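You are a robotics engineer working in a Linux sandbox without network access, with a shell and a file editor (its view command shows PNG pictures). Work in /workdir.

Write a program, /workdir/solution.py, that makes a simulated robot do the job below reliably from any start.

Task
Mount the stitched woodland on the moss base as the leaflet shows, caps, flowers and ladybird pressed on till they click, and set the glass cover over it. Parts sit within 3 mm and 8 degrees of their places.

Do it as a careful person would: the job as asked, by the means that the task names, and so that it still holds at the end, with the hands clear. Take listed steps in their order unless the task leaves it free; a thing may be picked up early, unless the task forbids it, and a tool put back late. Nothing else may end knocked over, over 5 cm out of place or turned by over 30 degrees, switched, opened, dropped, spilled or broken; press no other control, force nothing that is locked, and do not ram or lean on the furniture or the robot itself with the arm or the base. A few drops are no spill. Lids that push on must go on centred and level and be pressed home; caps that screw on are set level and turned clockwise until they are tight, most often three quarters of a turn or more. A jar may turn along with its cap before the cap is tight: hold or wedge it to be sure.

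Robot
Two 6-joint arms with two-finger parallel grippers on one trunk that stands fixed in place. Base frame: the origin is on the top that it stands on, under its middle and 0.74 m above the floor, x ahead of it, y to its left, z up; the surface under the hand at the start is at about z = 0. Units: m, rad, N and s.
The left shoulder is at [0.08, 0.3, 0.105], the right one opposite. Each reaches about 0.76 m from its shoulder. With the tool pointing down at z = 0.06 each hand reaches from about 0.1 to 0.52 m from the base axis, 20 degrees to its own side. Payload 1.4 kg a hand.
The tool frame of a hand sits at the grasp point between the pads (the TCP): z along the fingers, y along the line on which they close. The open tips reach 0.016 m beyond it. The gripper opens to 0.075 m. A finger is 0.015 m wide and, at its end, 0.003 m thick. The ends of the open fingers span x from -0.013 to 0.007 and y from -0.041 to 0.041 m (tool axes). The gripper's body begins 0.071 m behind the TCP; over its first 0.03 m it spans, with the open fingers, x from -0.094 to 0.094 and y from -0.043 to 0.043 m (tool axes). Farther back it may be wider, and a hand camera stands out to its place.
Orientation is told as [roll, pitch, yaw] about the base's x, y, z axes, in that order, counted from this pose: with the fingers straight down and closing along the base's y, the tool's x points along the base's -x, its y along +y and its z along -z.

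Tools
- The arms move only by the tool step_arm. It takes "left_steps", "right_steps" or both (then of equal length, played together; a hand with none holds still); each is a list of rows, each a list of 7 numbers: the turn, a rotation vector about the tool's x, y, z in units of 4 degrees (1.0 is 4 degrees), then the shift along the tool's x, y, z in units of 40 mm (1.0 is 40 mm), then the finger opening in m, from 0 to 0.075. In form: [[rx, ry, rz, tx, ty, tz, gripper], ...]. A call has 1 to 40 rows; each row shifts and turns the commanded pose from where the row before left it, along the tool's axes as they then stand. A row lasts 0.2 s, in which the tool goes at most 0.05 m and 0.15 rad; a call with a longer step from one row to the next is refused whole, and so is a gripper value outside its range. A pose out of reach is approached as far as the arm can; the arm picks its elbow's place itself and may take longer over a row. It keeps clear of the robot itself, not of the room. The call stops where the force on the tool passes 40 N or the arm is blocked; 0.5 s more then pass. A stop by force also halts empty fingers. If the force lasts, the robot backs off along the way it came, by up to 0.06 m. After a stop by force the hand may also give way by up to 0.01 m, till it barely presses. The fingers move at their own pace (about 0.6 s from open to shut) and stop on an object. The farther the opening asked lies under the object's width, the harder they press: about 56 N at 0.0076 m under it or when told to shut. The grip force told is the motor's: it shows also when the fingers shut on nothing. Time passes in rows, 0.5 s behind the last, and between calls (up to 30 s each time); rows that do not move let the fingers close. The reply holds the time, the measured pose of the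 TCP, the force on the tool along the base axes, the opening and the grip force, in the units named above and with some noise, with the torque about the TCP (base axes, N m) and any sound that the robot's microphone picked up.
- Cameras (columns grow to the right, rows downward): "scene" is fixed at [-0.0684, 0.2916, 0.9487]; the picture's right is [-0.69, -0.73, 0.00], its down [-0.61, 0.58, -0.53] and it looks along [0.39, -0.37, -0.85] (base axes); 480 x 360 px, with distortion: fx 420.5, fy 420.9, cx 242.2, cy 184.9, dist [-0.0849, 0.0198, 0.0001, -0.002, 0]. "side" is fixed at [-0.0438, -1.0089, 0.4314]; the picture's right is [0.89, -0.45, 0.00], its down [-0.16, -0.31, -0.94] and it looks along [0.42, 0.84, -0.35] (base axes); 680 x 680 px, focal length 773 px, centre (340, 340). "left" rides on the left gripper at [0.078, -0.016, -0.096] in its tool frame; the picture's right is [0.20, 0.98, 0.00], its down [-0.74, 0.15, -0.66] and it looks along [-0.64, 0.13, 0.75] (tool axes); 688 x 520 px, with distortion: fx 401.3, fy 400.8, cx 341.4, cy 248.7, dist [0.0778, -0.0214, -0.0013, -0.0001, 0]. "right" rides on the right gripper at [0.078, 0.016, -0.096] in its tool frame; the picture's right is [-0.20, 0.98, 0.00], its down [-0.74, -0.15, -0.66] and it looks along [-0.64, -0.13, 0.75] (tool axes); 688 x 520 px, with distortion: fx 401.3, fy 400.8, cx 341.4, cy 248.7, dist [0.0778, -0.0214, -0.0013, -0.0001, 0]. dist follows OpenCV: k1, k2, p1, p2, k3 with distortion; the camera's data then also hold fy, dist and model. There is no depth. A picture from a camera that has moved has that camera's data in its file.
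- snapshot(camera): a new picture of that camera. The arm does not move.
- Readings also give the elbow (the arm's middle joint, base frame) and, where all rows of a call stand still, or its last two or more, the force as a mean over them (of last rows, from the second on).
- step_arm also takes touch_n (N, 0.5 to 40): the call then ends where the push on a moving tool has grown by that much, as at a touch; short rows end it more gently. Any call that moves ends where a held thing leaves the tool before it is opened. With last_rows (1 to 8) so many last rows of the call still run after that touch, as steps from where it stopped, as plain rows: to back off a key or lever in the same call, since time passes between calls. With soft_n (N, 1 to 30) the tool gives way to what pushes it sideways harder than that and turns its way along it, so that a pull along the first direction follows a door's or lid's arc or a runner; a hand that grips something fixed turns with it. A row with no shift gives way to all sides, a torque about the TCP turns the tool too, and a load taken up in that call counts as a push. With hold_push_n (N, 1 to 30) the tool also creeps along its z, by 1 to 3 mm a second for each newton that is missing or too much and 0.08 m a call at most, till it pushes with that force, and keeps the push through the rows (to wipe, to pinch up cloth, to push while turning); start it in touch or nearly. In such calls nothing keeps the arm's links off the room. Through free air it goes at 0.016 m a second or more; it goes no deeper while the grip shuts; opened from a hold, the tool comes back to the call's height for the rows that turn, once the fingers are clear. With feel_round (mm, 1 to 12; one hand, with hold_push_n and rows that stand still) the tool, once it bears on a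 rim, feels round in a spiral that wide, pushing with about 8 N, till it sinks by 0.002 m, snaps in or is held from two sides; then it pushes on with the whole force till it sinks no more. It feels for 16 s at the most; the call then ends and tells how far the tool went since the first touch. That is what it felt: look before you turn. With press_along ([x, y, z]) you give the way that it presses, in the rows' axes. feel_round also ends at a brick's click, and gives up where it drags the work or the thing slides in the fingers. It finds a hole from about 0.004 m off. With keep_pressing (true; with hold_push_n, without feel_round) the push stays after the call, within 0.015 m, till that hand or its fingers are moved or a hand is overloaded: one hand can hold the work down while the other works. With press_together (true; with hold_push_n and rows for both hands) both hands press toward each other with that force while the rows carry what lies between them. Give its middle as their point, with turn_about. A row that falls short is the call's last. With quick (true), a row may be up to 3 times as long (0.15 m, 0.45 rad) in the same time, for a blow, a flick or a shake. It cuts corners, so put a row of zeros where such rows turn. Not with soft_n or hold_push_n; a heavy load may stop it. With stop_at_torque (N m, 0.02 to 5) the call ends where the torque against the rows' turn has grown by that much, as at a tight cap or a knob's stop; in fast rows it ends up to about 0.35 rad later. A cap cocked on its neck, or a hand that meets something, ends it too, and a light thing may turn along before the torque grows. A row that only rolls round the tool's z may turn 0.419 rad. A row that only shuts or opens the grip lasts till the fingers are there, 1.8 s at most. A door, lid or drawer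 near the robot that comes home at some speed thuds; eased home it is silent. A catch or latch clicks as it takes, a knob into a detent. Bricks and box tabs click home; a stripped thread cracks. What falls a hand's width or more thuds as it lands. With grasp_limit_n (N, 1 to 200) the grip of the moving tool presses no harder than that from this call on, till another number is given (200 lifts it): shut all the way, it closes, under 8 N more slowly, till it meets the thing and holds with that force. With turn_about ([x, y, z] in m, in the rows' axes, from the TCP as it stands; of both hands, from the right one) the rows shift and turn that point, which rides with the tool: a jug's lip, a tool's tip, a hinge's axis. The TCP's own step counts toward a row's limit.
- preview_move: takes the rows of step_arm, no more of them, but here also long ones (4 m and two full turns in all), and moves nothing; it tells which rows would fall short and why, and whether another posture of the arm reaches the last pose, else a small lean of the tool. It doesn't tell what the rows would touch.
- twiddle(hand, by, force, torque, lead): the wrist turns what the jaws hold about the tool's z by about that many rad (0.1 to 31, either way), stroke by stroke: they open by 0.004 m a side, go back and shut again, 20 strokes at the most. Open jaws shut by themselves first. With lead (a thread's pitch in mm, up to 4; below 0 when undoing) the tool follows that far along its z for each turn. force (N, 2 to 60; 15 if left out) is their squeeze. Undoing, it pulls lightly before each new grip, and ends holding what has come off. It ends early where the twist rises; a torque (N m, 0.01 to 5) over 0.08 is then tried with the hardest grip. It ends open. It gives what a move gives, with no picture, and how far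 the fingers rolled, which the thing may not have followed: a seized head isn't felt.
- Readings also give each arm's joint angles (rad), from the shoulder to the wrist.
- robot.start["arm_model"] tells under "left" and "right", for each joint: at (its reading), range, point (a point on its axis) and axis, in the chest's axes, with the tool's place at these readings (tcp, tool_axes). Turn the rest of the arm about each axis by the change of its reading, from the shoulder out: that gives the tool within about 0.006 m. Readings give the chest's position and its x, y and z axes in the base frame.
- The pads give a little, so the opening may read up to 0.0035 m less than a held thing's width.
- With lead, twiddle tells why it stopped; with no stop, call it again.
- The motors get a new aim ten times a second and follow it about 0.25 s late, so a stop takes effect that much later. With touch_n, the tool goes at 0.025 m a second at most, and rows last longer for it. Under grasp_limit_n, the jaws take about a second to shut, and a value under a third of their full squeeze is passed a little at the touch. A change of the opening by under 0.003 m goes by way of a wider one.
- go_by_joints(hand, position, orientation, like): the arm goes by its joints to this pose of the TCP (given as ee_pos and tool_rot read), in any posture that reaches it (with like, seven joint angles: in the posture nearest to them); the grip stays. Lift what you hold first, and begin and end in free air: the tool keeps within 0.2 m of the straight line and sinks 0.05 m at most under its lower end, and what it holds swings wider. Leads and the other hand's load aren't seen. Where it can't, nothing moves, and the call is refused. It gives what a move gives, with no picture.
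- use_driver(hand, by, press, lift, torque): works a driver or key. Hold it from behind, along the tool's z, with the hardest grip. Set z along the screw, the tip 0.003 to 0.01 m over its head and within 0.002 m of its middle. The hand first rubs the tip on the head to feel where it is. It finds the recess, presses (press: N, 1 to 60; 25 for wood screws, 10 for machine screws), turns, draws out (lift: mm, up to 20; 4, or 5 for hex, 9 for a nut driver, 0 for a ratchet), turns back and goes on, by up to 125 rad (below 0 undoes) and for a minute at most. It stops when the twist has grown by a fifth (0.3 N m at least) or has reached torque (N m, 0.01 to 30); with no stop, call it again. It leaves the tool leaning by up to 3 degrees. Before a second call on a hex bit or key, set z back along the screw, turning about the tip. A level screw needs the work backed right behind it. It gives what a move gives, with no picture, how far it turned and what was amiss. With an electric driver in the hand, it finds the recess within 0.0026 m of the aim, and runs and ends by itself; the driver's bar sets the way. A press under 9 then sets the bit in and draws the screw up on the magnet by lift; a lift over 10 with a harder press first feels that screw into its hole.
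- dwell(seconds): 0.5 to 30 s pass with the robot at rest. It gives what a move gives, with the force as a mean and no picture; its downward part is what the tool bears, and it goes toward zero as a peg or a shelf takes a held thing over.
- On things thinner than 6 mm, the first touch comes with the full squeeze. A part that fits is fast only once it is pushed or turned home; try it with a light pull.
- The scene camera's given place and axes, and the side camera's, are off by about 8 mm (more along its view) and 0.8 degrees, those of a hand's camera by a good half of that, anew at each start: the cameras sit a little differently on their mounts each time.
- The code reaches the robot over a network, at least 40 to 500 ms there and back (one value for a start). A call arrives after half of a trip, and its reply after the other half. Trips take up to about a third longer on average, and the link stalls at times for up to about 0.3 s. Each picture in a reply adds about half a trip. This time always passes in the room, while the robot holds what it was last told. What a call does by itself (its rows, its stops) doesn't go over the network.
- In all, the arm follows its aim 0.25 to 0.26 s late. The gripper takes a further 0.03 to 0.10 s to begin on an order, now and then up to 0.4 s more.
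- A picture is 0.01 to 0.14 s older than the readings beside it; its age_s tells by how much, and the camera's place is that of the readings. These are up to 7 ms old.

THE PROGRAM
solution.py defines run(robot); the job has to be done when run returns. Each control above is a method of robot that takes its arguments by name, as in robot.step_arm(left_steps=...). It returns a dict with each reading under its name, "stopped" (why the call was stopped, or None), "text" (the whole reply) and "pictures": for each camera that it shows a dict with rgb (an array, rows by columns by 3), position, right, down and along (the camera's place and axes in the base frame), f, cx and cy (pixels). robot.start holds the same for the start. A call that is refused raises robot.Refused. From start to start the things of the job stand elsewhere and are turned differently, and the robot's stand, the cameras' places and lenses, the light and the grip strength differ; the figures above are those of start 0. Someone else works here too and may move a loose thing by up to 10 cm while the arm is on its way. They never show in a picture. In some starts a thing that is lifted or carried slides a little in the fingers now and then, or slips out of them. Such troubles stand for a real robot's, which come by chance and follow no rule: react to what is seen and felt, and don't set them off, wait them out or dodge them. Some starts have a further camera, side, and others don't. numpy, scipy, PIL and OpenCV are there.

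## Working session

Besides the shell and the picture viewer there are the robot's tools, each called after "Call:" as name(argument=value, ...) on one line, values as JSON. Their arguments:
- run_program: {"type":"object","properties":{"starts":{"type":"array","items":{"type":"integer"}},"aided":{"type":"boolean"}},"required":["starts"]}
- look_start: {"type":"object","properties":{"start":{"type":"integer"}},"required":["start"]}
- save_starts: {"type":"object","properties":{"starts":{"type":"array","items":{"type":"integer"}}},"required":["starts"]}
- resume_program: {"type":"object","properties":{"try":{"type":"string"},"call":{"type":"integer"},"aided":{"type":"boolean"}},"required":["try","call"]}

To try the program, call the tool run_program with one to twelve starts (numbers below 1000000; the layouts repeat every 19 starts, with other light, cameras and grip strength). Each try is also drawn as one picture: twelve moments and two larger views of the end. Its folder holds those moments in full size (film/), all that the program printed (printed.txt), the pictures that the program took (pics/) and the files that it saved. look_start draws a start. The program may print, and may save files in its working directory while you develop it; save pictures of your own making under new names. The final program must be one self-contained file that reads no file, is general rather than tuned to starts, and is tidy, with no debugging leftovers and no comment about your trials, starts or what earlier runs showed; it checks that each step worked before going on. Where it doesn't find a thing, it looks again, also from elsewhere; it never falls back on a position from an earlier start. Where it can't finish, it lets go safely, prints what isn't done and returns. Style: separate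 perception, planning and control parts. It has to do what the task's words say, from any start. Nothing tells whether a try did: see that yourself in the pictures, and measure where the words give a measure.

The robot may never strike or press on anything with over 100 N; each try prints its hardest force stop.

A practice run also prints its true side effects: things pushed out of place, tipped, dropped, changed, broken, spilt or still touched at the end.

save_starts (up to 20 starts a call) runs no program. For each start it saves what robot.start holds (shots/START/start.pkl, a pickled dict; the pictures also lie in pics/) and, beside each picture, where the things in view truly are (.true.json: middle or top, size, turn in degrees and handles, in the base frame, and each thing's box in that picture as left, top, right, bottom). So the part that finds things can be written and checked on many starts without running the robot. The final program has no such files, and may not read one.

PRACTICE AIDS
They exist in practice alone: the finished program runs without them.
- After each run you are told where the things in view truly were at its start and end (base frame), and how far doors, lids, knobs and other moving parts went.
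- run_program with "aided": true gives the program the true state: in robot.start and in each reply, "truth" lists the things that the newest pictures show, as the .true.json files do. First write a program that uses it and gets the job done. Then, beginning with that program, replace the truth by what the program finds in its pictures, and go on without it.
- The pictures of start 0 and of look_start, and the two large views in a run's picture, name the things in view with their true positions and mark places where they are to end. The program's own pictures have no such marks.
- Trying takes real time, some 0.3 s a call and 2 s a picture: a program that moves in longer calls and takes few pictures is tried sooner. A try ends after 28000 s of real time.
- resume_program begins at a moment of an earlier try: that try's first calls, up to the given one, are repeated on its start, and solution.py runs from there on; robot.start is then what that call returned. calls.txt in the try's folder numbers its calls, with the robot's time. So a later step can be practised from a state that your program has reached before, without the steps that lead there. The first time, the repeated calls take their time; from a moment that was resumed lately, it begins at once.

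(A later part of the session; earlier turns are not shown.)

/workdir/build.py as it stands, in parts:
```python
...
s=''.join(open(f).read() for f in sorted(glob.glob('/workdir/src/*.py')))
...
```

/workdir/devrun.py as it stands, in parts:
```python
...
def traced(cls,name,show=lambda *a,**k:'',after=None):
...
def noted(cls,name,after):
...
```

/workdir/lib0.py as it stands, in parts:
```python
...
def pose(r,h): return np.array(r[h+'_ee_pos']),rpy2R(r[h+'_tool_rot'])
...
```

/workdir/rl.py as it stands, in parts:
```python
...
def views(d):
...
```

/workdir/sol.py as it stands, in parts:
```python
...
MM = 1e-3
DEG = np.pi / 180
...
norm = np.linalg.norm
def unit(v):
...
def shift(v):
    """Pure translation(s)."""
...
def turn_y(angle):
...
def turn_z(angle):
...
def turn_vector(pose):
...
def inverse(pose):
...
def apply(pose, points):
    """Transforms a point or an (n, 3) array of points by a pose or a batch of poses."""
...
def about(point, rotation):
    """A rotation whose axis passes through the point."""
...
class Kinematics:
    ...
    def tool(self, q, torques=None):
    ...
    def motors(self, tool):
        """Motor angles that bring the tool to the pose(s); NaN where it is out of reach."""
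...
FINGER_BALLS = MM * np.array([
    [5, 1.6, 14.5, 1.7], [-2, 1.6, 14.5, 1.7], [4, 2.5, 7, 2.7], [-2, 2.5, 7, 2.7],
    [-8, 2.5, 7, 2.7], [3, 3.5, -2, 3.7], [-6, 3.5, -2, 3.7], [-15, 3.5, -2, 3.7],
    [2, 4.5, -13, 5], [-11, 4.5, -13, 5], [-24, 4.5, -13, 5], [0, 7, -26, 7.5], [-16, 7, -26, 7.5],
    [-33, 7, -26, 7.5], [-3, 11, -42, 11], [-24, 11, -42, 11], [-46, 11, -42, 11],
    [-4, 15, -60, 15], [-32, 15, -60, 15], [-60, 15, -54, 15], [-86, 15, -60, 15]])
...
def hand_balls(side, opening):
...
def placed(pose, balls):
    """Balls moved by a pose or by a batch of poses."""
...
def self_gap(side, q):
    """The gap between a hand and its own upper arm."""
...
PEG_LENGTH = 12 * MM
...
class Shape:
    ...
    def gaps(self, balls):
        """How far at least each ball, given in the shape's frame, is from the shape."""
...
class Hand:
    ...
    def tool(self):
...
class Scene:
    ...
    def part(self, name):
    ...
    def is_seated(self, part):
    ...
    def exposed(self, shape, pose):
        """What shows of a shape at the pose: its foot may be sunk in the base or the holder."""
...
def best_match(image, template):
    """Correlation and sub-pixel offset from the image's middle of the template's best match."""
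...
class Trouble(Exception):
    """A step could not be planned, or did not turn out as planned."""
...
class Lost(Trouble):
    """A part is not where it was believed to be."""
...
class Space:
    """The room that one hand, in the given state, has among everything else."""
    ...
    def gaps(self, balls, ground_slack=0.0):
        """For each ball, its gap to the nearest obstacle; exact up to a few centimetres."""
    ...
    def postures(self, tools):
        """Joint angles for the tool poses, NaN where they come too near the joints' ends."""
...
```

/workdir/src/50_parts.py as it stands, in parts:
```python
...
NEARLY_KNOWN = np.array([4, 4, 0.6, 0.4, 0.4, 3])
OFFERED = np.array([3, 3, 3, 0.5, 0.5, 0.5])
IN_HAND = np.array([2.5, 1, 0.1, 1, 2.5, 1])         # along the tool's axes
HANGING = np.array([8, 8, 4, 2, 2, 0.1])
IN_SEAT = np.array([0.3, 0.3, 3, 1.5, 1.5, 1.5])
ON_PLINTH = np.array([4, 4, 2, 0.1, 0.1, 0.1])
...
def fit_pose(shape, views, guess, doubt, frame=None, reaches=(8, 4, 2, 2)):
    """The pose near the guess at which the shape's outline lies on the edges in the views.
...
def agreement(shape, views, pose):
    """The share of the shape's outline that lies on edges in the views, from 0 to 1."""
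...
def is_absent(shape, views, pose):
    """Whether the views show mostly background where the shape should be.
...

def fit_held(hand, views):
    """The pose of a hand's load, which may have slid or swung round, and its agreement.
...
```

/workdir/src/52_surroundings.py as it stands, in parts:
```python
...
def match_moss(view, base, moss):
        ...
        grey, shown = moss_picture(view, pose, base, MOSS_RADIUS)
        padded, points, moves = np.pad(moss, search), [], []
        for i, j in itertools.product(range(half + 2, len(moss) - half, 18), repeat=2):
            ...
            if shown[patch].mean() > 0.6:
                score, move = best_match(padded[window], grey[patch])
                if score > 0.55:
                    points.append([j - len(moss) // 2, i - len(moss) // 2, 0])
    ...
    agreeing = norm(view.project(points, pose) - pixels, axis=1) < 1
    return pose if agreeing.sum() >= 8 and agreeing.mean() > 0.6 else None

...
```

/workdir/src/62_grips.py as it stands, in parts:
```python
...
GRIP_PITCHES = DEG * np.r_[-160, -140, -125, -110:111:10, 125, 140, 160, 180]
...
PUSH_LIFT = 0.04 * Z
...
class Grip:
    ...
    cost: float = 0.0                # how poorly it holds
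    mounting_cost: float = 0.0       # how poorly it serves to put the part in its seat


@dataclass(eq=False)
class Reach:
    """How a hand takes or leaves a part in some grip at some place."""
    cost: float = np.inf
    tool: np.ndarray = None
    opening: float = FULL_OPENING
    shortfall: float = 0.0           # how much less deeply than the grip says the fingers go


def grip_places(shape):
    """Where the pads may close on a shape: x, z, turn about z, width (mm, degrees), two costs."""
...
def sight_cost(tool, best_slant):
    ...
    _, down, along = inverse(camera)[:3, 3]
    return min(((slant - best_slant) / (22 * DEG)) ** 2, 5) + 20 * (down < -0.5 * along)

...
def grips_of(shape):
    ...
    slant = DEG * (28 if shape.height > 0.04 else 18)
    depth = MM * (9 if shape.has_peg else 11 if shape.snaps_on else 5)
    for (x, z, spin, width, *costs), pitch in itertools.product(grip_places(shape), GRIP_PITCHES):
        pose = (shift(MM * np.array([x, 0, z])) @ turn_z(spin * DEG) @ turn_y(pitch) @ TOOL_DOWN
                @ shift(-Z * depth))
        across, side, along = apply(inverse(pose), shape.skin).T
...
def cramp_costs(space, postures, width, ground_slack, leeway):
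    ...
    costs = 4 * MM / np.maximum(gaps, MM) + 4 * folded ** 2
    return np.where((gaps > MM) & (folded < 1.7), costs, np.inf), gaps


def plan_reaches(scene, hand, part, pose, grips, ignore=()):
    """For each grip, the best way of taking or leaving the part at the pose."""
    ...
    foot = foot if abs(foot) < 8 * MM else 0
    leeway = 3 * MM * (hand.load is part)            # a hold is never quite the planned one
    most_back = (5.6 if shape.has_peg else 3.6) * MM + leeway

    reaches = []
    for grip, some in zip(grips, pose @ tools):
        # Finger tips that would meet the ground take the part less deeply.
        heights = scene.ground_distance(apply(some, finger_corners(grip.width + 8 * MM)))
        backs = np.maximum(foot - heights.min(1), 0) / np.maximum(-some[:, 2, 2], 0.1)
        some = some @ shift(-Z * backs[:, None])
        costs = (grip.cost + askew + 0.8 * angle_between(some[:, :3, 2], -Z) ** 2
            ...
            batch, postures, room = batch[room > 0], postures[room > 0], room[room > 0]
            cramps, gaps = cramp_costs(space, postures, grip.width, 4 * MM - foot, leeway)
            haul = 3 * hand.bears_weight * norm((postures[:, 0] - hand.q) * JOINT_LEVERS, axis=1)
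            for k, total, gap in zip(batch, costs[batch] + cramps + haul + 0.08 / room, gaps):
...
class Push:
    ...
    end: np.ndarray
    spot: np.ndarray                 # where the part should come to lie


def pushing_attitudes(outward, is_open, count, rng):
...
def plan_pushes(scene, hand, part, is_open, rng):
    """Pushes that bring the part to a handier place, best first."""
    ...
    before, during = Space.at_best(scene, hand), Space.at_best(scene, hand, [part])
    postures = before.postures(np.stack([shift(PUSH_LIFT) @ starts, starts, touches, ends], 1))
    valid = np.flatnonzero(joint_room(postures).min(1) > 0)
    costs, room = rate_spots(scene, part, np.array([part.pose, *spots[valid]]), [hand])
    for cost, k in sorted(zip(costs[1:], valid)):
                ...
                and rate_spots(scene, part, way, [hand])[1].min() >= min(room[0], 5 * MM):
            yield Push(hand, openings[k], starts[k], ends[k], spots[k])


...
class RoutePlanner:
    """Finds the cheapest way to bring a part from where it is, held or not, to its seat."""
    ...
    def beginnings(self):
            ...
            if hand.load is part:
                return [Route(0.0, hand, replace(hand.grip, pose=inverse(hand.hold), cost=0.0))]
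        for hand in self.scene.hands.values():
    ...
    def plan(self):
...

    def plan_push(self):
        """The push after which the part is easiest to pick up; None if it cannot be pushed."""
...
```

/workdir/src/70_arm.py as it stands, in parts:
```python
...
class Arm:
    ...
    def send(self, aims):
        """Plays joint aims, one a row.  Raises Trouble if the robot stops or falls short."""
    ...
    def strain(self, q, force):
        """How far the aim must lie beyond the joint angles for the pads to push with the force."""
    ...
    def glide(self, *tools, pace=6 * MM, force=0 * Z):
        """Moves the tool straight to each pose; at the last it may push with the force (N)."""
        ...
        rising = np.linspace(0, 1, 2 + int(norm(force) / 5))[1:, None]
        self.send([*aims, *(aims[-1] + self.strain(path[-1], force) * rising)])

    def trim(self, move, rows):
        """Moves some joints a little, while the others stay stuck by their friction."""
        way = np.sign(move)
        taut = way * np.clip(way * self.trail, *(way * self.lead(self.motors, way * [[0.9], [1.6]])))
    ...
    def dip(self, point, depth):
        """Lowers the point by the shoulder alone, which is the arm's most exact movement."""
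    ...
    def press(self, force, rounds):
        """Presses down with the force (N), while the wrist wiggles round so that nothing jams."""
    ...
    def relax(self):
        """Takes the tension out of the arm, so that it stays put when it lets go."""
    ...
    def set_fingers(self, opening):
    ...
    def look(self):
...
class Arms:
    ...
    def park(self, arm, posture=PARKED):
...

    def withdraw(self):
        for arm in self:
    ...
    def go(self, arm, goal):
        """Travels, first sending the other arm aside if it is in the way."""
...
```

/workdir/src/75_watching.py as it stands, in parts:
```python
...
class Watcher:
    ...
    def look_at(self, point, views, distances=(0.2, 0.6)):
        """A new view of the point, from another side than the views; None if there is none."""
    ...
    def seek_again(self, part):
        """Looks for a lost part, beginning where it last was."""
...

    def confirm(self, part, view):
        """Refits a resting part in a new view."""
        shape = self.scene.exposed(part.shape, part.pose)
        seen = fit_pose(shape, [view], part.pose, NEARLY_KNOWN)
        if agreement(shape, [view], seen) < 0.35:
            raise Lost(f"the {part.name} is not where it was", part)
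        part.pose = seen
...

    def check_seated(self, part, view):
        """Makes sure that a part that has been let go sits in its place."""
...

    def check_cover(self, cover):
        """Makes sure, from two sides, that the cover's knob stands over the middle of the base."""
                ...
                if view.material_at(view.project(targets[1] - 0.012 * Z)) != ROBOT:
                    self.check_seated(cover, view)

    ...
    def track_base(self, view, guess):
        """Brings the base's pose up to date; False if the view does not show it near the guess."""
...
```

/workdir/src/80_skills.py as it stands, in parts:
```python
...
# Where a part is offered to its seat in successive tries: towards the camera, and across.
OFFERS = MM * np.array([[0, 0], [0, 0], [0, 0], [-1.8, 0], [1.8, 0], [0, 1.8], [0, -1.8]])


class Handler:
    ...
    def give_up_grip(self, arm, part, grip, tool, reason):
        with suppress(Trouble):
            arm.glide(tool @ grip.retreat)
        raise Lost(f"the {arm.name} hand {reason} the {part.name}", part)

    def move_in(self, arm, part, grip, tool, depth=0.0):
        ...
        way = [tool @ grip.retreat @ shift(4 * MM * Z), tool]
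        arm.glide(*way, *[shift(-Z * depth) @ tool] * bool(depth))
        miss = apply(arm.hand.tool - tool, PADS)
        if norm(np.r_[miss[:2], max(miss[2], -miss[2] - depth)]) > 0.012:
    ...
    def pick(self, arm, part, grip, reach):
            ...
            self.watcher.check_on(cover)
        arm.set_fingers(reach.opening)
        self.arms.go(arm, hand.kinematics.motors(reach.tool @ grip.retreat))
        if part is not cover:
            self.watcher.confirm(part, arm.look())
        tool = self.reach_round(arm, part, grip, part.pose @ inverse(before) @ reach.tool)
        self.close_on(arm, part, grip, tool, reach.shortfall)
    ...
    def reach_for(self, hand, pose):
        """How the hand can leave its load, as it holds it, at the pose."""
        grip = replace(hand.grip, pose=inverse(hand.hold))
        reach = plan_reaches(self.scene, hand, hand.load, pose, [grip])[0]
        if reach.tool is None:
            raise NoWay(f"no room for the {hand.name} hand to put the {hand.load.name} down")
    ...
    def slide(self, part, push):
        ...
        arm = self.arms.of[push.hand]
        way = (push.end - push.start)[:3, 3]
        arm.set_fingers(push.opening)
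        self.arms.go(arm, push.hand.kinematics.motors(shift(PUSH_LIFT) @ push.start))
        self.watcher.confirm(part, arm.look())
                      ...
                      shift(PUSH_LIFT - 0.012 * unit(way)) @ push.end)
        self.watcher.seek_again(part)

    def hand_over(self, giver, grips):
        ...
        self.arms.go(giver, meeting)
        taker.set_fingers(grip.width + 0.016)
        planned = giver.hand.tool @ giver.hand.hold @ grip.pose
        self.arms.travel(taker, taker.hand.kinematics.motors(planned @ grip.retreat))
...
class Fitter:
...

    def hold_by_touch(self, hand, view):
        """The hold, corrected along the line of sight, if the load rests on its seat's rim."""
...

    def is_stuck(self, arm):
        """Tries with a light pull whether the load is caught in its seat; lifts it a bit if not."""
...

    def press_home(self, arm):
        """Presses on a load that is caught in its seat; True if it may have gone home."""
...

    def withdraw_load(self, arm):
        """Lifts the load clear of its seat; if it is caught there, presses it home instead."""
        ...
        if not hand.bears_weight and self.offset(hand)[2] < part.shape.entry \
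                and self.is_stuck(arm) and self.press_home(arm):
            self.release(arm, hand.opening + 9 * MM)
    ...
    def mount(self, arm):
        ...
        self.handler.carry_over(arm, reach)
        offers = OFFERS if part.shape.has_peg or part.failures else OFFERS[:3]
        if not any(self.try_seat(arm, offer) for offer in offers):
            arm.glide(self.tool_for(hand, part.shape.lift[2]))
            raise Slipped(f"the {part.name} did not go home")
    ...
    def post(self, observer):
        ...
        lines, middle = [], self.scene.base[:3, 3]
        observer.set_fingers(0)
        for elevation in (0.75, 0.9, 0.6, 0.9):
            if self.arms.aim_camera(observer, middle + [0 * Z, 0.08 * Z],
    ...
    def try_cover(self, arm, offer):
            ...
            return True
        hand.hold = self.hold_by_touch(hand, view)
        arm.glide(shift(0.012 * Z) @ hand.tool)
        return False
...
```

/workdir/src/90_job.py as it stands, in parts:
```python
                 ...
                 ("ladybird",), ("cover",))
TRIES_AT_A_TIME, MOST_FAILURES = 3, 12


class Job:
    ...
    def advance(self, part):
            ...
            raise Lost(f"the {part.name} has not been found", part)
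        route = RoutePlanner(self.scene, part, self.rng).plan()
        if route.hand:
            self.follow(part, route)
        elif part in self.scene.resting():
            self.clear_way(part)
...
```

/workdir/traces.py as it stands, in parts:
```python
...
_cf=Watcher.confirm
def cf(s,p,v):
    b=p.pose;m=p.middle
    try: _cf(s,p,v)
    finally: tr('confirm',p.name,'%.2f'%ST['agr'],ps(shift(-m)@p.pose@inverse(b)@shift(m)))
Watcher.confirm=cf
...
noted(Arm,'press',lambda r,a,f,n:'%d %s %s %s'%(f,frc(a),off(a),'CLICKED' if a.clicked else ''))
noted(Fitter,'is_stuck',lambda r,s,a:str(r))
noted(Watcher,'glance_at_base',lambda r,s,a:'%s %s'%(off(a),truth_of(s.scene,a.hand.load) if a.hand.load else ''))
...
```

```bash
cd /workdir && cat sub.py | head -30; cat t_cs.py; cat t_sk.py; cat devrun.py; grep -h "try_seat" runs/019_start19/trace.txt | head -5; sed -n 60,100p runs/019_start19/trace.txt | cut -c1-170
```

```text
def sub(f,*pairs):
    f=f if '/' in f else '/workdir/src/'+f;s=open(f).read()
    for p in pairs:
        assert p[0] in s,(f,p[0])
        if len(p)==2: s=s.replace(*p)
        else: a=s.index(p[0]);b=s.index(p[1],a) if p[1] else len(s);s=s[:a]+p[2]+s[b:]
    open(f,'w').write(s)
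"""agreement in check_seated views"""
from rl import *
from tt import *
rows=[]
for d in sorted(glob.glob('runs/%03d_start*'%int(sys.argv[1]))):
    if not os.path.exists(d+'/views.pkl'): continue
    L=views(d);T=open(d+'/trace.txt').read()
    for m in re.finditer(r'look \w+ #(\d+)\n(?:.*\n){1,2}.*> check_seated.*\n.*seated \w+ (.*?) [01]\.\d\d',T):
        k=int(m.group(1))
        if k+1>=len(L) or 'cover' in m.group(2): continue
        S=scene_of(L[k]['state']);S.move_base(L[k+1]['state']['base']);p=S.part(m.group(2));v=rgb(L[k]['v']);v.doubt=.3;sh=p.shape.without_foot
        seat=p.shape.nearest_alike(S.seat(p),p.pose);pose=fit_pose(sh,[v],seat,IN_SEAT,seat,(4,2,1.5));rows.append((p.shape.kind,agreement(sh,[v],pose),d[-2:],k,apply(pose-seat,p.shape.middle)[2]/MM));L[k]['v']=None
for kind in sorted({r[0] for r in rows}):
    x=sorted(r[1:] for r in rows if r[0]==kind);z=np.array([r[3] for r in x]);print(kind,len(x),'med %.2f z %.1f+-%.1f max %.1f'%(x[len(x)//2][0],z.mean(),z.std(),z.max()),['%.2f %s:%d'%r[:3] for r in x[:8 if kind=='fern' else 4]])
"""t_sk.py run start from to part: replay a search"""
from rl import *
r,s,a,b=map(int,sys.argv[1:5]);d=rdir(r,s);L=views(d);S=scene_of(L[a]['state']);S.clutter=scene_of(pickle.load(open(d+'/cache.pkl','rb'))).clutter
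p=S.part(sys.argv[5].replace('_',' '));V=[rgb(l['v']) for l in L[a:b+1]];p.pose=None
print('holder',ps(S.holder))
for sc,pose in sorted(candidate_poses(S,p,V),key=lambda c:-c[0])[:4]:
    print('%.2f'%sc,ps(pose),S.is_taken(p,pose),[round(agreement(S.exposed(p.shape,pose),[v],pose).item(),2) for v in V],mm(S.ground_distance(apply(pose,p.shape.corners)).min()))
"""tracing wrapper round sol.py for practice runs"""
from dev0 import *
import shutil,sol,copy,functools,traceback
ST=dict(n=0,clock=0.,depth=0,job=None,truth=None,views=[],calls=[],f=None,tag='',save=True,robot=None)
def tr(*a):
    if ST['f'] is None: ST['f']=open('trace.txt','a',buffering=1)
    print('%4d %6.1f %5.0f'%(ST['n'],ST['clock'],time.process_time()),' '*ST['depth'],*a,file=ST['f'])
def mm(v): return np.round(np.asarray(v)/MM,1)
def ps(T): return '%s r%s'%(mm(T[:3,3]),np.round(turn_vector(T)/DEG,1))
T0=time.time()
class Cap(Exception): pass
class Rob:
    def __init__(s,robot): s.robot=robot;s.Refused=robot.Refused;s.start=robot.start;ST['truth']=robot.start.get('truth');ST['robot']=s
    def __getattr__(s,k):
        def f(**a):
            ST['n']+=1
            if time.time()-T0>ST.get('cap',20)*60 or os.path.exists('/workdir/STOP'): raise Cap()
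            try: r=getattr(s.robot,k)(**a)
            except s.Refused as e: tr('REFUSED',k,str(e)[:200]);raise
            if r.get('truth'): ST['truth']=r['truth']
            ST['clock']=r.get('clock',ST['clock'])
            if k!='snapshot':
                ST['reply']=r
                ST['calls'].append((ST['n'],k,a,{x:y for x,y in r.items() if x not in('pictures','truth')}))
                extra=[l for l in r['text'].splitlines() if not re.match(r'(left|right)_|clock|chest',l)]
                if r.get('stopped') or any(re.search('sound|hear|click|thud|reach|left the|slid|leant',l) for l in extra): tr('!!',k,r.get('stopped'),' | '.join(extra)[:300])
            return r
        return f
def traced(cls,name,show=lambda *a,**k:'',after=None):
    old=getattr(cls,name)
    @functools.wraps(old)
    def f(*a,**k):
        tr('>',name,show(*a,**k));ST['depth']+=1;tag=ST['tag'];ST['tag']=tag+'/'+name
        try:
            r=old(*a,**k)
            if after: tr('=',after(r,*a,**k))
            return r
        except Exception as e: tr('X',name,type(e).__name__,e);raise
        finally: ST['depth']-=1;ST['tag']=tag
    setattr(cls,name,f)
def noted(cls,name,after):
    old=getattr(cls,name)
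    @functools.wraps(old)
    def f(*a,**k):
        r=old(*a,**k);tr(name,after(r,*a,**k));return r
    setattr(cls,name,f)
def state(S):
    return dict(base=S.base,holder=S.holder,poses={p.name:None if p.pose is None else p.pose.copy() for p in S.parts},mounted=[p.name for p in S.parts if p.mounted],
        hands={n:dict(q=h.q,opening=h.opening,load=h.load and h.load.name,hold=h.hold,grip=h.grip,errors=h.kinematics.errors,balance=h.balance) for n,h in S.hands.items()})
_look=Arm.look
def look(s):
    v=_look(s);k=v.k=len(ST['views']);c=copy.copy(v);c.rgb=None
    if ST['save']: os.makedirs('v',exist_ok=True);cv2.imwrite('v/%03d.png'%k,v.rgb[...,::-1],[cv2.IMWRITE_PNG_COMPRESSION,1])
    ST['views'].append(dict(v=c,tag=ST['tag'],n=ST['n'],truth=ST['truth'],state=state(ST['job'].scene)));tr('look',s.name,'#%d'%k)
    with open('views.pkl','ab') as f: pickle.dump(ST['views'][-1],f)
    return v
Arm.look=look
def rs(r): return 'cost %.1f %s %s %s%s%s'%(r.cost,r.hand and r.hand.name,r.grip and gs(r.grip),'pick ' if r.pick else '','spot ' if r.spot is not None else '','takers' if r.takers else '')
def gs(g): return '%d/%d/%d'%(g.width/MM,apply(g.pose,Z*.011)[2]/MM+.5,np.round(np.arctan2(g.pose[2,0],-g.pose[2,2])/DEG))
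def frc(a): return 'F%s w%.1f'%(np.array(ST['reply'][a.name+'_contact_force']),a.hand.opening/MM)
exec(open('/workdir/traces.py').read())
def cache_name(): return '/workdir/cache/%d.pkl'%startno()
def save_cache(job):
    S=job.scene;os.makedirs('/workdir/cache',exist_ok=True)
    pickle.dump(dict(state(S),clutter=S.clutter.astype('f2'),moss=job.watcher.moss),open(cache_name(),'wb'))
def restore(S,d):
    S.base,S.holder=d['base'],d['holder']
    if 'clutter' in d: S.clutter=d['clutter'].astype('f4')
    for p in S.parts: p.pose=d['poses'][p.name];p.mounted=p.name in d['mounted']
    for n,h in S.hands.items(): h.kinematics=Kinematics(h.side,d['hands'][n]['errors']);h.balance=d['hands'][n]['balance']
_init=Job.__init__
def init(s,robot): _init(s,robot);ST['job']=s
Job.__init__=init
_survey=Watcher.survey
def survey(s):
    if ST.get('cached') and os.path.exists(cache_name()):
        d=pickle.load(open(cache_name(),'rb'));s.scene.set_clutter(unknown_clutter())
        for arm in s.arms: arm.follow([arm.aim-[0,.5,.05,0,0,0]]);s.arms.park(arm)
        restore(s.scene,d);s.moss=d['moss'];s.scene.sought=[]
    else: _survey(s);save_cache(ST['job'])
    shutil.copy(cache_name(),'cache.pkl')
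    tr('missing',[p.name for p in s.scene.parts if p.pose is None])
Watcher.survey=survey
def wrap_run(robot,f=None,**o):
    ST.update(o)
    try: (f or sol.run)(Rob(robot))
    except Cap: print('CAP')
    except Exception: tr(traceback.format_exc());print(traceback.format_exc()[-400:])
    finally: pickle.dump(dict(calls=ST['calls'],state=state(ST['job'].scene)),open('end.pkl','wb'));import resource;print('cpu %.0f views %d rss %d'%(time.process_time(),len(ST['views']),resource.getrusage(0).ru_maxrss/1024))
def _pr(*a):
    tr('PRINT',*a);ST['np']=ST.get('np',0)+1
    if ST['np']<=5 or not a[0].startswith('Setback'): print(str(a[0])[:110])
    if ST['np']>40: raise Cap()
sol.print=_pr
 103  234.9    30   > try_seat [0. 0.]
 123  272.2    33   > try_seat [0. 0.]
 144  314.9    36   > try_seat [0. 0.]
 169  361.1    39   > try_seat [0. 0.]
 193  407.6    43   > try_seat [0. 0.]
  65  119.4     7    look left #29
  66  127.2     7    travel left [-0.93  0.05  1.34  1.27 -0.12  1.74] miss [ 1.2  0.5 -2.4]
  67  127.2     7    look left #30
  68  133.5     7    travel left [-0.78  0.09  1.28  1.36 -0.36 -0.37] miss [-0.7 -0.7  0.3]
  69  133.5     7    look left #31
  70  136.6     7    travel left [-0.94  0.07  1.27  1.32 -0.21 -1.21] miss [ 1.7 -0.1  1.4]
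  71  136.6     8    look left #32
  72  139.2     8    travel left [-1.33  0.01  1.33  1.28  0.25 -1.79] miss [ 1.6  0.6 -0.7]
  73  139.2     8    look left #33
  75  146.3     8    travel left [ 0.8  -0.3   1.35  1.3   0.    0.  ] miss [ 0.6 -0.7 -0.6]
  77  152.9     8    travel right [ 0.96 -0.66  1.88  1.46 -0.35 -1.71] miss [0.6 0.8 1.1]
  78  152.9     8    look right #34
  79  155.0     8    travel right [ 0.8  -0.63  1.88  1.4  -0.3  -1.97] miss [-0.4  0.2  1.1]
  80  155.0     8    look right #35
  81  163.4     9    travel right [ 1.14 -0.72  1.79  1.45 -0.16  1.98] miss [ 0.1  0.1 -0.6]
  82  163.4     9    look right #36
  83  166.0     9    travel right [ 0.67 -0.69  1.89  1.41  0.15  1.21] miss [-0.8  0.5 -0. ]
  84  166.0     9    look right #37
  85  169.7     9    travel right [ 0.16 -0.81  1.94  1.44  0.34  1.8 ] miss [ 1.7 -0.4  1.2]
  86  169.7     9    look right #38
  87  173.9     9    travel right [ 0.65 -0.65  1.84  1.48  0.16  1.  ] miss [ 0.5 -0.   0. ]
  88  173.9     9    look right #39
  90  179.5    10    travel right [-0.8  -0.3   1.35  1.3  -0.   -0.  ] miss [ 0.1  1.3 -1.4]
  90  179.5    19   > seek ['inner acorn', 'outer acorn', 'snail']
  91  201.1    25    travel left [ 0.01  0.48  1.28  1.07 -0.36  1.99] miss [-1.3  3.2 -0.3]
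  92  201.1    25    look left #40
  93  208.6    27    travel left [-0.95 -0.35  2.15  1.12 -0.46 -0.34] miss [ 1.1 -0.5  0.5]
  94  208.6    27    look left #41
  94  208.6    28    = [('inner acorn', '[478.1 -72.9   0.1] r[-0.  -0.5 -3. ]'), ('outer acorn', '[113.  -32.6  -0.6] r[ 0.4 -0.5 -0.6]'), ('snail', '[512.7 139.   -0.1]
  94  208.6    29  missing []
  94  208.6    29  plan inner acorn cost 1.7 right 19/20/10 pick 
  94  208.6    29  > pick ('right', 'inner acorn', '[478.1 -72.9   0.1] r[-0.  -0.5 -3. ]')
  96  216.7    29   travel left [ 0.8  -0.3   1.35  1.3   0.    0.  ] miss [ 1.9 -1.2 -0.6]
  97  223.5    29   travel right [ 0.65  0.78  0.99  1.35 -0.15 -1.59] miss [ 0.8 -1.   0.4]
  98  223.5    29   look right #42
  98  223.5    30   confirm inner acorn 0.70 [-0.5 -1.8 -0.6] r[0.2 0.1 0.3]
  99  226.7    30   glide miss [-0.4  0.5 -0.9] F[0.2 0.7 1.6] w37.0  
  99  226.7    30   reach_round d [0. 0. 0.] 0.70
  99  226.7    30   > close_on ('right', 'inner acorn', '19/20/10')
  99  226.7    30    settle miss [-0.4  0.5 -0.9]
 100  227.8    30    = F[-3.9 -1.1  2.4] w17.8
```

```bash
cd /workdir && cat > t_st.py <<'E'
"""tries per mount and glide misses"""
import re,glob,sys,numpy as np,collections
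tries=collections.defaultdict(list);M=[]
for d in sorted(glob.glob('runs/%03d_start*'%int(sys.argv[1]))):
    try: L=open(d+'/trace.txt').read().splitlines()
    except: continue
    cur=None;ctx=''
    for l in L:
        m=re.search(r"> mount \('\w+', '(.*)'\)",l)
        if m: cur=tries[m.group(1).split()[-1]];cur.append(0)
        if '> try_seat' in l: cur[-1]+=1
        m=re.search(r'> (\w+)',l)
        if m: ctx=m.group(1)
        m=re.search(r'(glide|travel).*miss \[(.*?)\]',l)
        if m: M.append((np.linalg.norm(np.array(m.group(2).split(),float)),m.group(1),d.split('start')[1],l.split()[0],ctx))
for k,v in tries.items(): print(k,''.join(map(str,v)))
print(len(M),['%.0f %s %s:%s %s'%m for m in sorted(M)[::-1][:int(sys.argv[2]) if sys.argv[2:] else 12]])
E
python3 t_st.py 19 30; sed -i "s/ or 'cover' in m.group(2): continue/: continue/; s/fit_pose(sh,\[v\],seat,IN_SEAT/fit_pose(sh,[v],seat,ON_PLINTH if p.name=='cover' else IN_SEAT/; s/if k+1>=len(L): continue/pass/; s/L\[k+1\]\['state'\]/L[min(k+1,len(L)-1)]['state']/" t_cs.py; timeout 500 python3 t_cs.py 19
```

```text
acorn 11111111111111111111112171221111111212
snail 111111111211221
stalk 11111111111111111111111111111111117111111111111111112221171121111
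fern 3712211212112111122211
stem 02111111111111111121211111
cap 1111111111111111111111111111
flower 11111111111111111111
ladybird 11111111
2952 ['76 glide 30:236 try_seat', '76 glide 30:238 try_seat', '76 glide 30:232 try_seat', '76 glide 30:234 try_seat', '37 glide 22:310 lower', '34 glide 22:528 lower', '21 glide 31:302 slide', '19 glide 30:485 try_seat', '17 travel 30:933 pick', '16 glide 31:357 pick', '16 glide 30:885 pick', '14 glide 19:231 pick', '14 glide 37:238 pick', '14 travel 34:381 mount', '12 glide 37:437 let_go', '12 glide 30:930 let_go', '12 glide 35:561 pick', '12 glide 31:313 pick', '12 glide 34:327 pick', '11 glide 34:533 pick', '11 glide 26:271 pick', '11 travel 30:823 slide', '11 travel 31:699 seek', '11 glide 22:241 lower', '10 glide 36:304 pick', '10 travel 21:447 pick', '10 glide 30:460 try_seat', '10 travel 22:864 mount', '9 glide 19:665 pick', '9 travel 22:309 lower']
acorn 21 med 0.86 z 0.6+-0.6 max 1.5 ['0.07 22:88', '0.81 26:46', '0.82 37:53', '0.83 31:68']
cap 28 med 0.87 z -0.7+-1.0 max 1.1 ['0.75 22:343', '0.76 19:190', '0.79 37:161', '0.81 26:142']
cover 12 med 0.44 z -0.0+-0.7 max 0.9 ['0.05 20:165', '0.24 19:219', '0.26 21:165', '0.35 37:188']
fern 21 med 0.65 z -0.2+-1.2 max 3.4 ['0.00 30:288', '0.03 26:101', '0.05 21:105', '0.25 37:131', '0.36 19:129', '0.50 31:343', '0.56 35:177', '0.60 26:136']
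flower 20 med 0.81 z 0.4+-1.5 max 4.5 ['0.54 35:218', '0.70 31:381', '0.76 19:196', '0.77 37:155']
ladybird 8 med 0.00 z -0.1+-0.2 max 0.0 ['0.00 19:209', '0.00 20:157', '0.00 21:155', '0.00 22:349']
snail 10 med 0.85 z 1.2+-0.8 max 2.2 ['0.78 21:58', '0.82 36:63', '0.85 19:59', '0.85 37:59']
stalk 30 med 0.92 z 0.1+-0.5 max 2.2 ['0.85 19:77', '0.85 30:229', '0.88 36:91', '0.88 31:130']
stem 22 med 0.90 z 0.2+-0.8 max 1.6 ['0.77 20:110', '0.78 35:206', '0.82 36:126', '0.84 22:305']
```

```bash
cd /workdir && cp -r src src_r19 && cat > tmp/e.py <<'E'
import sys;sys.path.insert(0,'/workdir')
from sub import sub
sub('80_skills.py',
('''OFFERS = MM * np.array([[0, 0], [0, 0], [0, 0], [-1.8, 0], [1.8, 0], [0, 1.8], [0, -1.8]])
''','''OFFERS = MM * np.array([[0, 0], [0, 0], [-1.8, 0], [1.8, 0], [0, 1.8], [0, -1.8], [-3.6, 0],
                        [3.6, 0]])
BESIDE = MM * np.array([0, 5])
'''),
('''        arm.glide(*way, *[shift(-Z * depth) @ tool] * bool(depth))
''','''        with suppress(Trouble):
            arm.glide(*way, *[shift(-Z * depth) @ tool] * bool(depth))
'''),
('''        arm.set_fingers(reach.opening)
        self.arms.go(arm, hand.kinematics.motors(reach.tool @ grip.retreat))
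        if part is not cover:
            self.watcher.confirm(part, arm.look())
''','''        self.arms.ready_fingers(arm, reach.opening)
        self.arms.go(arm, hand.kinematics.motors(reach.tool @ grip.retreat))
        if part is not cover:
            self.watcher.confirm(part, arm.look(), CLOSE_AT_HAND)
'''),
('''        way = (push.end - push.start)[:3, 3]
        arm.set_fingers(push.opening)
''','''        way, before = (push.end - push.start)[:3, 3], part.middle
        self.arms.ready_fingers(arm, push.opening)
'''),
('''        self.watcher.confirm(part, arm.look())
        arm.glide(shift(-9 * MM * Z) @ push.start)''','''        self.watcher.seek_again(part)''',
'''        self.watcher.confirm(part, arm.look(), CLOSE_AT_HAND)
        start, end = shift(part.middle - before) @ [push.start, push.end]
        arm.glide(shift(-9 * MM * Z) @ start)
        rise = (push.hand.tool - start)[2, 3] + MM
        arm.glide(shift(Z * rise) @ start, shift(Z * rise) @ end)
        part.pose = push.spot
        with suppress(Trouble):
            arm.glide(shift(-0.012 * unit(way)) @ push.hand.tool,
                      shift(PUSH_LIFT - 0.012 * unit(way)) @ end)
'''),
('''        taker.set_fingers(grip.width + 0.016)
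''','''        self.arms.ready_fingers(taker, grip.width + 0.016)
'''),
('''        observer.set_fingers(0)
''','''        self.arms.ready_fingers(observer, 0)
'''),
('''            if norm(apply(tool - hand.tool, foot)) < 5 * MM \\
                    and norm(turn_vector(inverse(tool) @ hand.tool)) < 3 * DEG:
                break
''','''            swing = norm(turn_vector(inverse(tool) @ hand.tool))
            if swing > 10 * DEG:
                raise Trouble(f"the {hand.load.name} has turned against its seat")
            if swing < 3 * DEG and norm(apply(tool - hand.tool, foot)) < 5 * MM:
                break
'''),
('''    def hold_by_touch(self''','''    def is_stuck(''','''    def correct_by_touch(self, hand, view):
        """Corrects the hold along the line of sight, given that the load rests on its seat's rim."""
        load = hand.tool @ hand.hold
        sight = unit(load[:3, 3] - view.eye)
        too_high = np.clip(self.offset(hand)[2] - hand.load.shape.entry, -0.01, 0.01)
        hand.hold = inverse(hand.tool) @ shift(sight * too_high / max(-sight[2], 0.8)) @ load

    def touch_down(self, arm):
        """Rests the load beside the mouth of its seat, to feel how far it is from the camera."""
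        self.offer_up(arm, BESIDE, 6 * MM, 12 * MM)
        arm.relax()
        self.correct_by_touch(arm.hand, self.watcher.glance_at_base(arm))
        arm.dip(arm.hand.hold[:3, 3], -6 * MM)

'''),
('''    def press_home(self''','''    def withdraw_load(''','''    def has_entered(self, arm):
        """Whether the load has clicked, or its peg is well down in the socket."""
        if arm.hand.load.shape.snaps_on:
            return arm.clicked
        arm.relax()
        self.watcher.glance_at_base(arm)
        return self.offset(arm.hand)[2] < 0.55 * PEG_LENGTH

    def press_home(self, arm, rounds):
        arm.press(FIRM_PUSH, rounds)
        return self.has_entered(arm)

    def try_seat(self, arm, offer):
        """Offers the load to its seat once and presses it home if it enters; True if it did."""
        snaps_on, arm.clicked = arm.hand.load.shape.snaps_on, False
        self.offer_up(arm, offer, 4 * MM, 9 * MM)
        arm.press(LIGHT_PUSH, 2)
        if snaps_on and (arm.clicked or self.press_home(arm, 1)):
            return True
        if self.has_entered(arm):
            arm.press(FIRM_PUSH, 1)
            return True
        return self.is_stuck(arm) and self.press_home(arm, 3)

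    def insert(self, arm):
        """Tries until the load is home; False if it does not get there."""
        if arm.hand.load.shape.snaps_on and self.try_seat(arm, OFFERS[0]):
            return True
        self.touch_down(arm)
        return any(self.try_seat(arm, offer) for offer in OFFERS)

'''),
('self.is_stuck(arm) and self.press_home(arm):','self.is_stuck(arm) and self.press_home(arm, 3):'),
('''        offers = OFFERS if part.shape.has_peg or part.failures else OFFERS[:3]
        if not any(self.try_seat(arm, offer) for offer in offers):
''','''        if not self.insert(arm):
'''),
('''        hand.hold = self.hold_by_touch(hand, view)
''','''        self.correct_by_touch(hand, view)
'''),
('''        grip = replace(hand.grip, pose=inverse(hand.hold))
        reach = plan_reaches(self.scene, hand, hand.load, pose, [grip])[0]
''','''        reach = plan_reaches(self.scene, hand, hand.load, pose, [present_grip(hand)])[0]
'''),
)
sub('75_watching.py',
('''    def confirm(self, part, view):
        """Refits a resting part in a new view."""
        shape = self.scene.exposed(part.shape, part.pose)
        seen = fit_pose(shape, [view], part.pose, NEARLY_KNOWN)
        if agreement(shape, [view], seen) < 0.35:
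''','''    def confirm(self, part, view, doubt=NEARLY_KNOWN):
        """Refits a resting part in a new view."""
        shape = self.scene.exposed(part.shape, part.pose)
        seen = fit_pose(shape, [view], part.pose, doubt)
        if agreement(shape, [view], seen) < 0.35 or is_reversed(shape, [view], seen):
'''),
('''    def check_seated(self''','''    def check_cover(''','''    def shows_seated(self, part, view):
        """Whether the view shows the part sitting in its place; if so, it is refitted there."""
        shape, view.doubt = part.shape.without_foot, 0.3
        is_cover = part.shape.kind == "cover"
        doubt = ON_PLINTH if is_cover else IN_SEAT
        seat = part.shape.nearest_alike(self.scene.seat(part), part.pose)
        seen = fit_pose(shape, [view], seat, doubt, seat, (4, 2, 1.5))
        shows = (agreement(shape, [view], seen) > 0.45 or part.clicked
                 or is_cover and not is_absent(shape, [view], seat))
        if not (shows and self.scene.is_seated(replace(part, pose=seen))):
            return False
        part.pose = fit_pose(shape, [view], seat, doubt * [1, 1, 0.05, 1, 1, 1], seat, (3, 1.5))
        return True

    def check_seated(self, part, view, more_looks=2):
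        """Makes sure that a part that has been let go sits in its place."""
        views, part.mounted = [view], True
        while not self.shows_seated(part, views[-1]):
            views.append(len(views) <= more_looks and self.look_at(part.middle, views))
            if not views[-1]:
                part.mounted = False
                raise Lost(f"the {part.name} does not sit in its place", part)
            self.track_base(views[-1], self.scene.base)

'''),
('self.check_seated(cover, view)','self.check_seated(cover, view, more_looks=0)'),
)
sub('50_parts.py',
('''OFFERED = np.array([3, 3, 3, 0.5, 0.5, 0.5])
''','''CLOSE_AT_HAND = np.array([5, 5, 5, 0.4, 0.4, 3])
OFFERED = np.array([4, 4, 4, 0.5, 0.5, 0.5])
'''),
('''def fit_held(''','''def is_reversed(shape, views, pose):
    """Whether a lying rod fits the views clearly better with its ends exchanged."""
    if shape.kind not in ("stalk", "stem") or abs(pose[2, 2]) > 0.5:
        return False
    guess = about(apply(pose, shape.middle + 2.5 * MM * Z), turn_z(np.pi)) @ pose
    other = fit_pose(shape, views, guess, CLOSE_AT_HAND)
    return agreement(shape, views, other) > agreement(shape, views, pose) + 0.04


def fit_held('''),
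)
sub('52_surroundings.py',
('padded, points, moves = np.pad(moss, search), [], []','padded, points, moves, tried = np.pad(moss, search), [], [], 0'),
('''                score, move = best_match(padded[window], grey[patch])
''','''                tried += 1
                score, move = best_match(padded[window], grey[patch])
'''),
('agreeing.sum() >= 8 and','agreeing.sum() >= max(8, 0.28 * tried) and'),
)
sub('70_arm.py',
('''        self.send([*aims, *(aims[-1] + self.strain(path[-1], force) * rising)])
''','''        self.send([*aims, *(aims[-1] + self.strain(path[-1], force) * rising)])
        if norm(apply(self.hand.tool - poses[-1], PADS)) > 0.025:
            self.follow(path[:1])
            raise Trouble(f"the {self.name} arm came against something")
'''),
('''    def withdraw(self):''','''    def ready_fingers(self, arm, opening):
        """Sets the opening of an empty hand, after parking it if they might touch something."""
        balls = np.vstack([hand_balls(arm.side, width)[:2 * len(FINGER_BALLS)]
                           for width in np.linspace(arm.fingers, opening, 8)])
        if Space(self.scene, arm.hand).gaps(placed(arm.hand.tool, balls)).min() < 4 * MM:
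            self.park(arm)
        arm.set_fingers(opening)

    def withdraw(self):'''),
)
sub('62_grips.py',
('''in its seat


@dataclass(eq=False)
class Reach''','''in its seat
    leeway: float = 0.0              # how much of the planned gaps it may use up


def present_grip(hand):
    """The grip in which a hand has its load, which is never quite the planned one."""
    return replace(hand.grip, pose=inverse(hand.hold), cost=0.0, leeway=3 * MM)


@dataclass(eq=False)
class Reach'''),
('** 2, 5) + 20','** 2, 10) + 20'),
('''    depth = MM * (9 if shape.has_peg else 11 if shape.snaps_on else 5)
    for (x, z, spin, width, *costs), pitch in itertools.product(grip_places(shape), GRIP_PITCHES):
''','''    for (x, z, spin, width, *costs), pitch in itertools.product(grip_places(shape), GRIP_PITCHES):
        depth = MM * (11 if shape.snaps_on or z < 5 else 9 if shape.has_peg else 5)
'''),
('''    return np.where((gaps > MM) & (folded < 1.7), costs, np.inf), gaps''',
'''    free = (gaps > MM) & (folded < 1.7) & (self_gap(space.hand.side, postures).min(1) > 4 * MM)
    return np.where(free, costs, np.inf), gaps'''),
('''    leeway = 3 * MM * (hand.load is part)            # a hold is never quite the planned one
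    most_back = (5.6 if shape.has_peg else 3.6) * MM + leeway

    reaches = []
    for grip, some in zip(grips, pose @ tools):
        # Finger tips that would meet the ground take the part less deeply.
''','''
    reaches = []
    for grip, some in zip(grips, pose @ tools):
        # Finger tips that would meet the ground take the part less deeply.
        most_back = (5.6 if shape.has_peg else 3.6) * MM + grip.leeway
'''),
('4 * MM - foot, leeway)\n','''4 * MM - foot, grip.leeway)
            if pose is not part.pose and not grip.leeway:
                cramps += 6 * is_marginal(space, postures)
'''),
('''def plan_reaches(''','''def is_marginal(space, postures):
    """For each row of postures, whether a hold that is a little askew puts one out of reach."""
    sways = about(PADS, turn_y([-3 * DEG, 3 * DEG]))
    tools = space.hand.kinematics.tool(postures)[:, :, None] @ sways
    return np.isnan(space.postures(tools)).any((1, 2, 3))


def plan_reaches('''),
('replace(hand.grip, pose=inverse(hand.hold), cost=0.0))]','present_grip(hand))]'),
('''    spot: np.ndarray                 # where the part should come to lie
''','''    spot: np.ndarray                 # where the part should come to lie
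    cost: float                      # how cramped the hand is on the way
'''),
('''    postures = before.postures(np.stack([shift(PUSH_LIFT) @ starts, starts, touches, ends], 1))
''','''    postures = before.postures(np.stack([shift(PUSH_LIFT) @ starts, starts,
                                         *np.linspace(touches, ends, 5)], 1))
'''),
('ends[k], spots[k])\n','ends[k], spots[k], np.sum(cramps))\n'),
('''    def plan_push(self):''',None,'''    def plan_push(self, worst=np.inf):
        """The push after which the part is easiest to pick up, at the worst cost or less; or None."""
        for is_open in (True, False):
            pushes = [push for hand in self.scene.hands.values() for push in itertools.islice(
                plan_pushes(self.scene, hand, self.part, is_open, self.rng), 0, 30, 3)]
            costs = [min(self.costs(push.hand, push.spot, self.grips).min(), 30) + 2 * push.cost
                     for push in pushes]
            if pushes and min(costs) <= worst:
                return pushes[np.argmin(costs)]
        return None
'''),
)
sub('90_job.py',
('''TRIES_AT_A_TIME, MOST_FAILURES = 3, 12
''','''TRIES_AT_A_TIME, MOST_FAILURES = 3, 12
AWKWARD_PICK = 12                    # the cost above which a part is rather pushed clear first
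'''),
('''        route = RoutePlanner(self.scene, part, self.rng).plan()
        if route.hand:
            self.follow(part, route)
''','''        planner = RoutePlanner(self.scene, part, self.rng)
        route = planner.plan()
        push = route.pick and route.pick.cost > AWKWARD_PICK and planner.plan_push(route.pick.cost)
        if push:
            self.handler.slide(part, push)
        elif route.hand:
            self.follow(part, route)
'''))
sub('/workdir/traces.py',('def cf(s,p,v):','def cf(s,p,v,*x):'),('_cf(s,p,v)\n','_cf(s,p,v,*x)\n'),
("noted(Fitter,'is_stuck'","noted(Fitter,'correct_by_touch',lambda r,s,h,v:'hold %s %s'%(hg(h),off(s.arms.of[h])));traced(Fitter,'touch_down')\nnoted(Fitter,'is_stuck'"))
E
python3 tmp/e.py && python3 build.py && cat t_route.py t_inf.py t_push.py t_find.py; ls cache
```

```text
from dev0 import *
def getscene(n):
    import glob;fs=glob.glob('/workdir/cache/%d.pkl'%n)+glob.glob('/workdir/runs/014_start%d/cache.pkl'%n)
    if fs:
        from rl import scene_of
        S=scene_of(pickle.load(open(fs[0],'rb')));S.sought=[]
        for h in S.hands.values(): h.q=mirrored(h.side,PARKED)
        for p,k in zip(S.parts,KIT): p.shape=k.shape
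        return S
    d=pickle.load(open('/workdir/tmp/scene%d.pkl'%n,'rb'));S=Scene();S.base=d['base'];S.holder=d['holder'];H=d['H'];H[:25]=0;H=np.minimum(H,leaflet_slope(H>0));H[93:]=.45;S.set_clutter(H)
    for h in SIDES: S.hands[h].kinematics=d['arms'][h];S.hands[h].q=np.array([.7*SIDES[h],-.3,1.35,1.3,0,0])
    for p,k in zip(S.parts,KIT): p.pose=d['poses'].get(p.name);p.shape=k.shape
    S.sought=[];return S
KIT=make_kit()
def gs(g): return '%d/%d/%d'%(g.width/MM,apply(g.pose,Z*.009)[2]/MM+.5,np.round(np.arctan2(g.pose[2,0],-g.pose[2,2])/DEG))
if __name__=='__main__':
  for n in map(int,sys.argv[1:]):
    S=getscene(n);rng=np.random.default_rng(0);t=time.process_time();print(n,end=': ')
    for p in S.parts:
        if p.pose is not None:
            P=RoutePlanner(S,p,rng);r=P.plan()
            if r.cost==np.inf: print('\n ',p.name,'INF',np.array([P.costs(h,x,P.grips).min() for x in(p.pose,S.seat(p)) for h in S.hands.values()]).round(1),p.middle.round(2),'alone %.1f'%RoutePlanner(S,p,rng,S.parts[S.parts.index(p):]).plan().cost,end='; ')
            elif r.cost>4: print(p.name,r.hand.name[0],'hand' if r.takers else 'set' if r.spot is not None else '',gs(r.grip),'%.1f'%r.cost,end='; ')
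        p.pose=S.seat(p)
    print('cpu %.0f'%(time.process_time()-t))
"""t_inf.py layout:part ... why no pick"""
from t_route import *
for a in sys.argv[1:]:
    n,nm=a.split(':');S=getscene(int(n));p=S.part(nm.replace('_',' '))
    for o in S.parts[:S.parts.index(p)]: o.pose=S.seat(o)
    sh=p.shape;G=grips_of(sh);print(a,p.pose[:3,3].round(3),p.pose[:3,2].round(2),'holder %.0f'%(S.outside_holder(apply(p.pose,sh.corners)).min()/MM))
    for h in S.hands.values():
        sp=Space.at_best(S,h,S.parts[S.parts.index(p):]);out=[];foot=S.ground_distance(apply(p.pose,sh.corners)).min()
        for g in G:
            T=p.pose@sh.spins(True)@g.pose;hs=S.ground_distance(apply(T,finger_corners(g.width+8*MM)));back=np.maximum(foot-hs.min(1),0)/np.maximum(-T[:,2,2],.1);T=T@shift(-Z*back[:,None])
            q=h.kinematics.motors(np.stack([T,T@g.retreat,shift(sh.lift)@T],1));room=joint_room(q).min(1)
            for j in np.flatnonzero((joint_room(q[:,0])>0)&(back<.008)&(T[:,2,2]<.1)):
                qq=q[j][~np.isnan(q[j,:,0])];b=replace(h,opening=g.width+7*MM).balls(qq);gr=S.ground_distance(b[...,:3]+Z*(4*MM-foot))-b[...,3];cl=S.clutter_distance(b[...,:3])-b[...,3];fx=stand_distance(b[...,:3])-b[...,3];sg=self_gap(h.side,qq).min();al=sp.gaps(b,4*MM-foot).min()
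                out.append((min(al,sg,(room[j]-.05)/10,.0066-back[j]),'%s room %.2f/%.2f back %.1f ground %.1f(%d) clutter %.0f(%d) fixed %.0f(%d) self %.0f all %.0f'%(gs(g),joint_room(q[j,0]),room[j],back[j]/MM,gr.min()/MM,gr.min(0).argmin(),cl.min()/MM,cl.min(0).argmin(),fx.min()/MM,fx.min(0).argmin(),sg/MM,al/MM)))
        for o in sorted(out)[::-1][:int(os.environ.get('N',2))]: print('   ',h.name[0],o[1])
from t_route import *
for a in sys.argv[1:]:
    n,nm=a.split(':');S=getscene(int(n));p=S.part(nm.replace('_',' '));rng=np.random.default_rng(0);p.pose=shift(eval(os.environ.get("D","0*Z")))@p.pose
    for o in S.parts[:S.parts.index(p)]: o.pose=S.seat(o)
    for it in range(3):
        t=time.process_time();u=RoutePlanner(S,p,rng).plan_push()
        if u is None: print(a,'none');break
        print(a,u.hand.name,'open %.0f'%(u.opening/MM),'from',p.middle.round(3),'by',((u.spot-p.pose)[:2,3]/MM).round(),'tilt %.0f'%(angle_between(u.start[:3,2],-Z)/DEG),'cpu %.1f'%(time.process_time()-t),end=' ')
        p.pose=u.spot;r=RoutePlanner(S,p,rng).plan();print('-> %.1f'%r.cost,r.grip and gs(r.grip))
        if r.hand: break
from dev0 import *
import truth
CC=pickle.load(open('CC.pkl','rb'));OUT={}
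for run,C in CC.items():
    n=int(run.split('start')[1])
    if sys.argv[1:] and str(n) not in sys.argv: continue
    b=C.truth;W=C.base@inverse(shift([*b['centre'][:2],.034])@turn_z((b['yaw']-.4)*DEG));T=truth.things(n)
    V=[v for v in C.views if v.opening<.004];t=[time.process_time()]
    for v in V: v.rgb=cv2.imread(v.file)[...,::-1].copy();v.size=np.array([688,520])
    bal={h:colour_balance([v.rgb for v in V if v.hand==h]) for h in SIDES}
    for v in V: v.balance=bal[v.hand];v.segments;v.rgb=None
    S=Scene();S.base=C.base;t+=[time.process_time()]
    for h in SIDES: S.hands[h].kinematics=C.arms[h]
    S.holder=find_holder(V);H=map_clutter(V);t+=[time.process_time()]
    find_parts(S,S.parts,V);t+=[time.process_time()]
    sy=[t for t in T if t['name']=='tall toadstool stalk'][0]['centre'][1];hh=inverse(W)@S.holder
    print(n,np.diff(t).round(),'holder',((hh[:2,3]-[.337,sy-.035])/MM).round(),(heading(hh)/DEG).round(1),end=' | ');E=[]
    for p in S.parts:
        if p.pose is None: print(p.name,'MISSING',end='; ');continue
        e=min([(norm(apply(inverse(W),p.middle)-t['centre'])/MM) for t in T if abs(t['size'][2]-p.shape.height)<.0012]+[999])
        if e<15: E.append(e)
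        if p.score<.8 or e>5 and p.name not in('ladybird','blue flower'): print(p.name,'%.2f %.0fmm'%(p.score,e),end='; ')
    print('med %.1f %.2f'%(np.median(E),np.median([p.score for p in S.parts if p.pose is not None])))
    pickle.dump(dict(base=S.base,holder=S.holder,H=H,arms=C.arms,poses={p.name:p.pose for p in S.parts},scores={p.name:getattr(p,'score',0) for p in S.parts}),open('tmp/scene%d.pkl'%n,'wb'))
0.pkl
1.pkl
10.pkl
11.pkl
12.pkl
13.pkl
14.pkl
15.pkl
16.pkl
17.pkl
18.pkl
19.pkl
2.pkl
20.pkl
21.pkl
22.pkl
26.pkl
3.pkl
30.pkl
31.pkl
34.pkl
35.pkl
36.pkl
37.pkl
4.pkl
5.pkl
6.pkl
7.pkl
8.pkl
9.pkl
```

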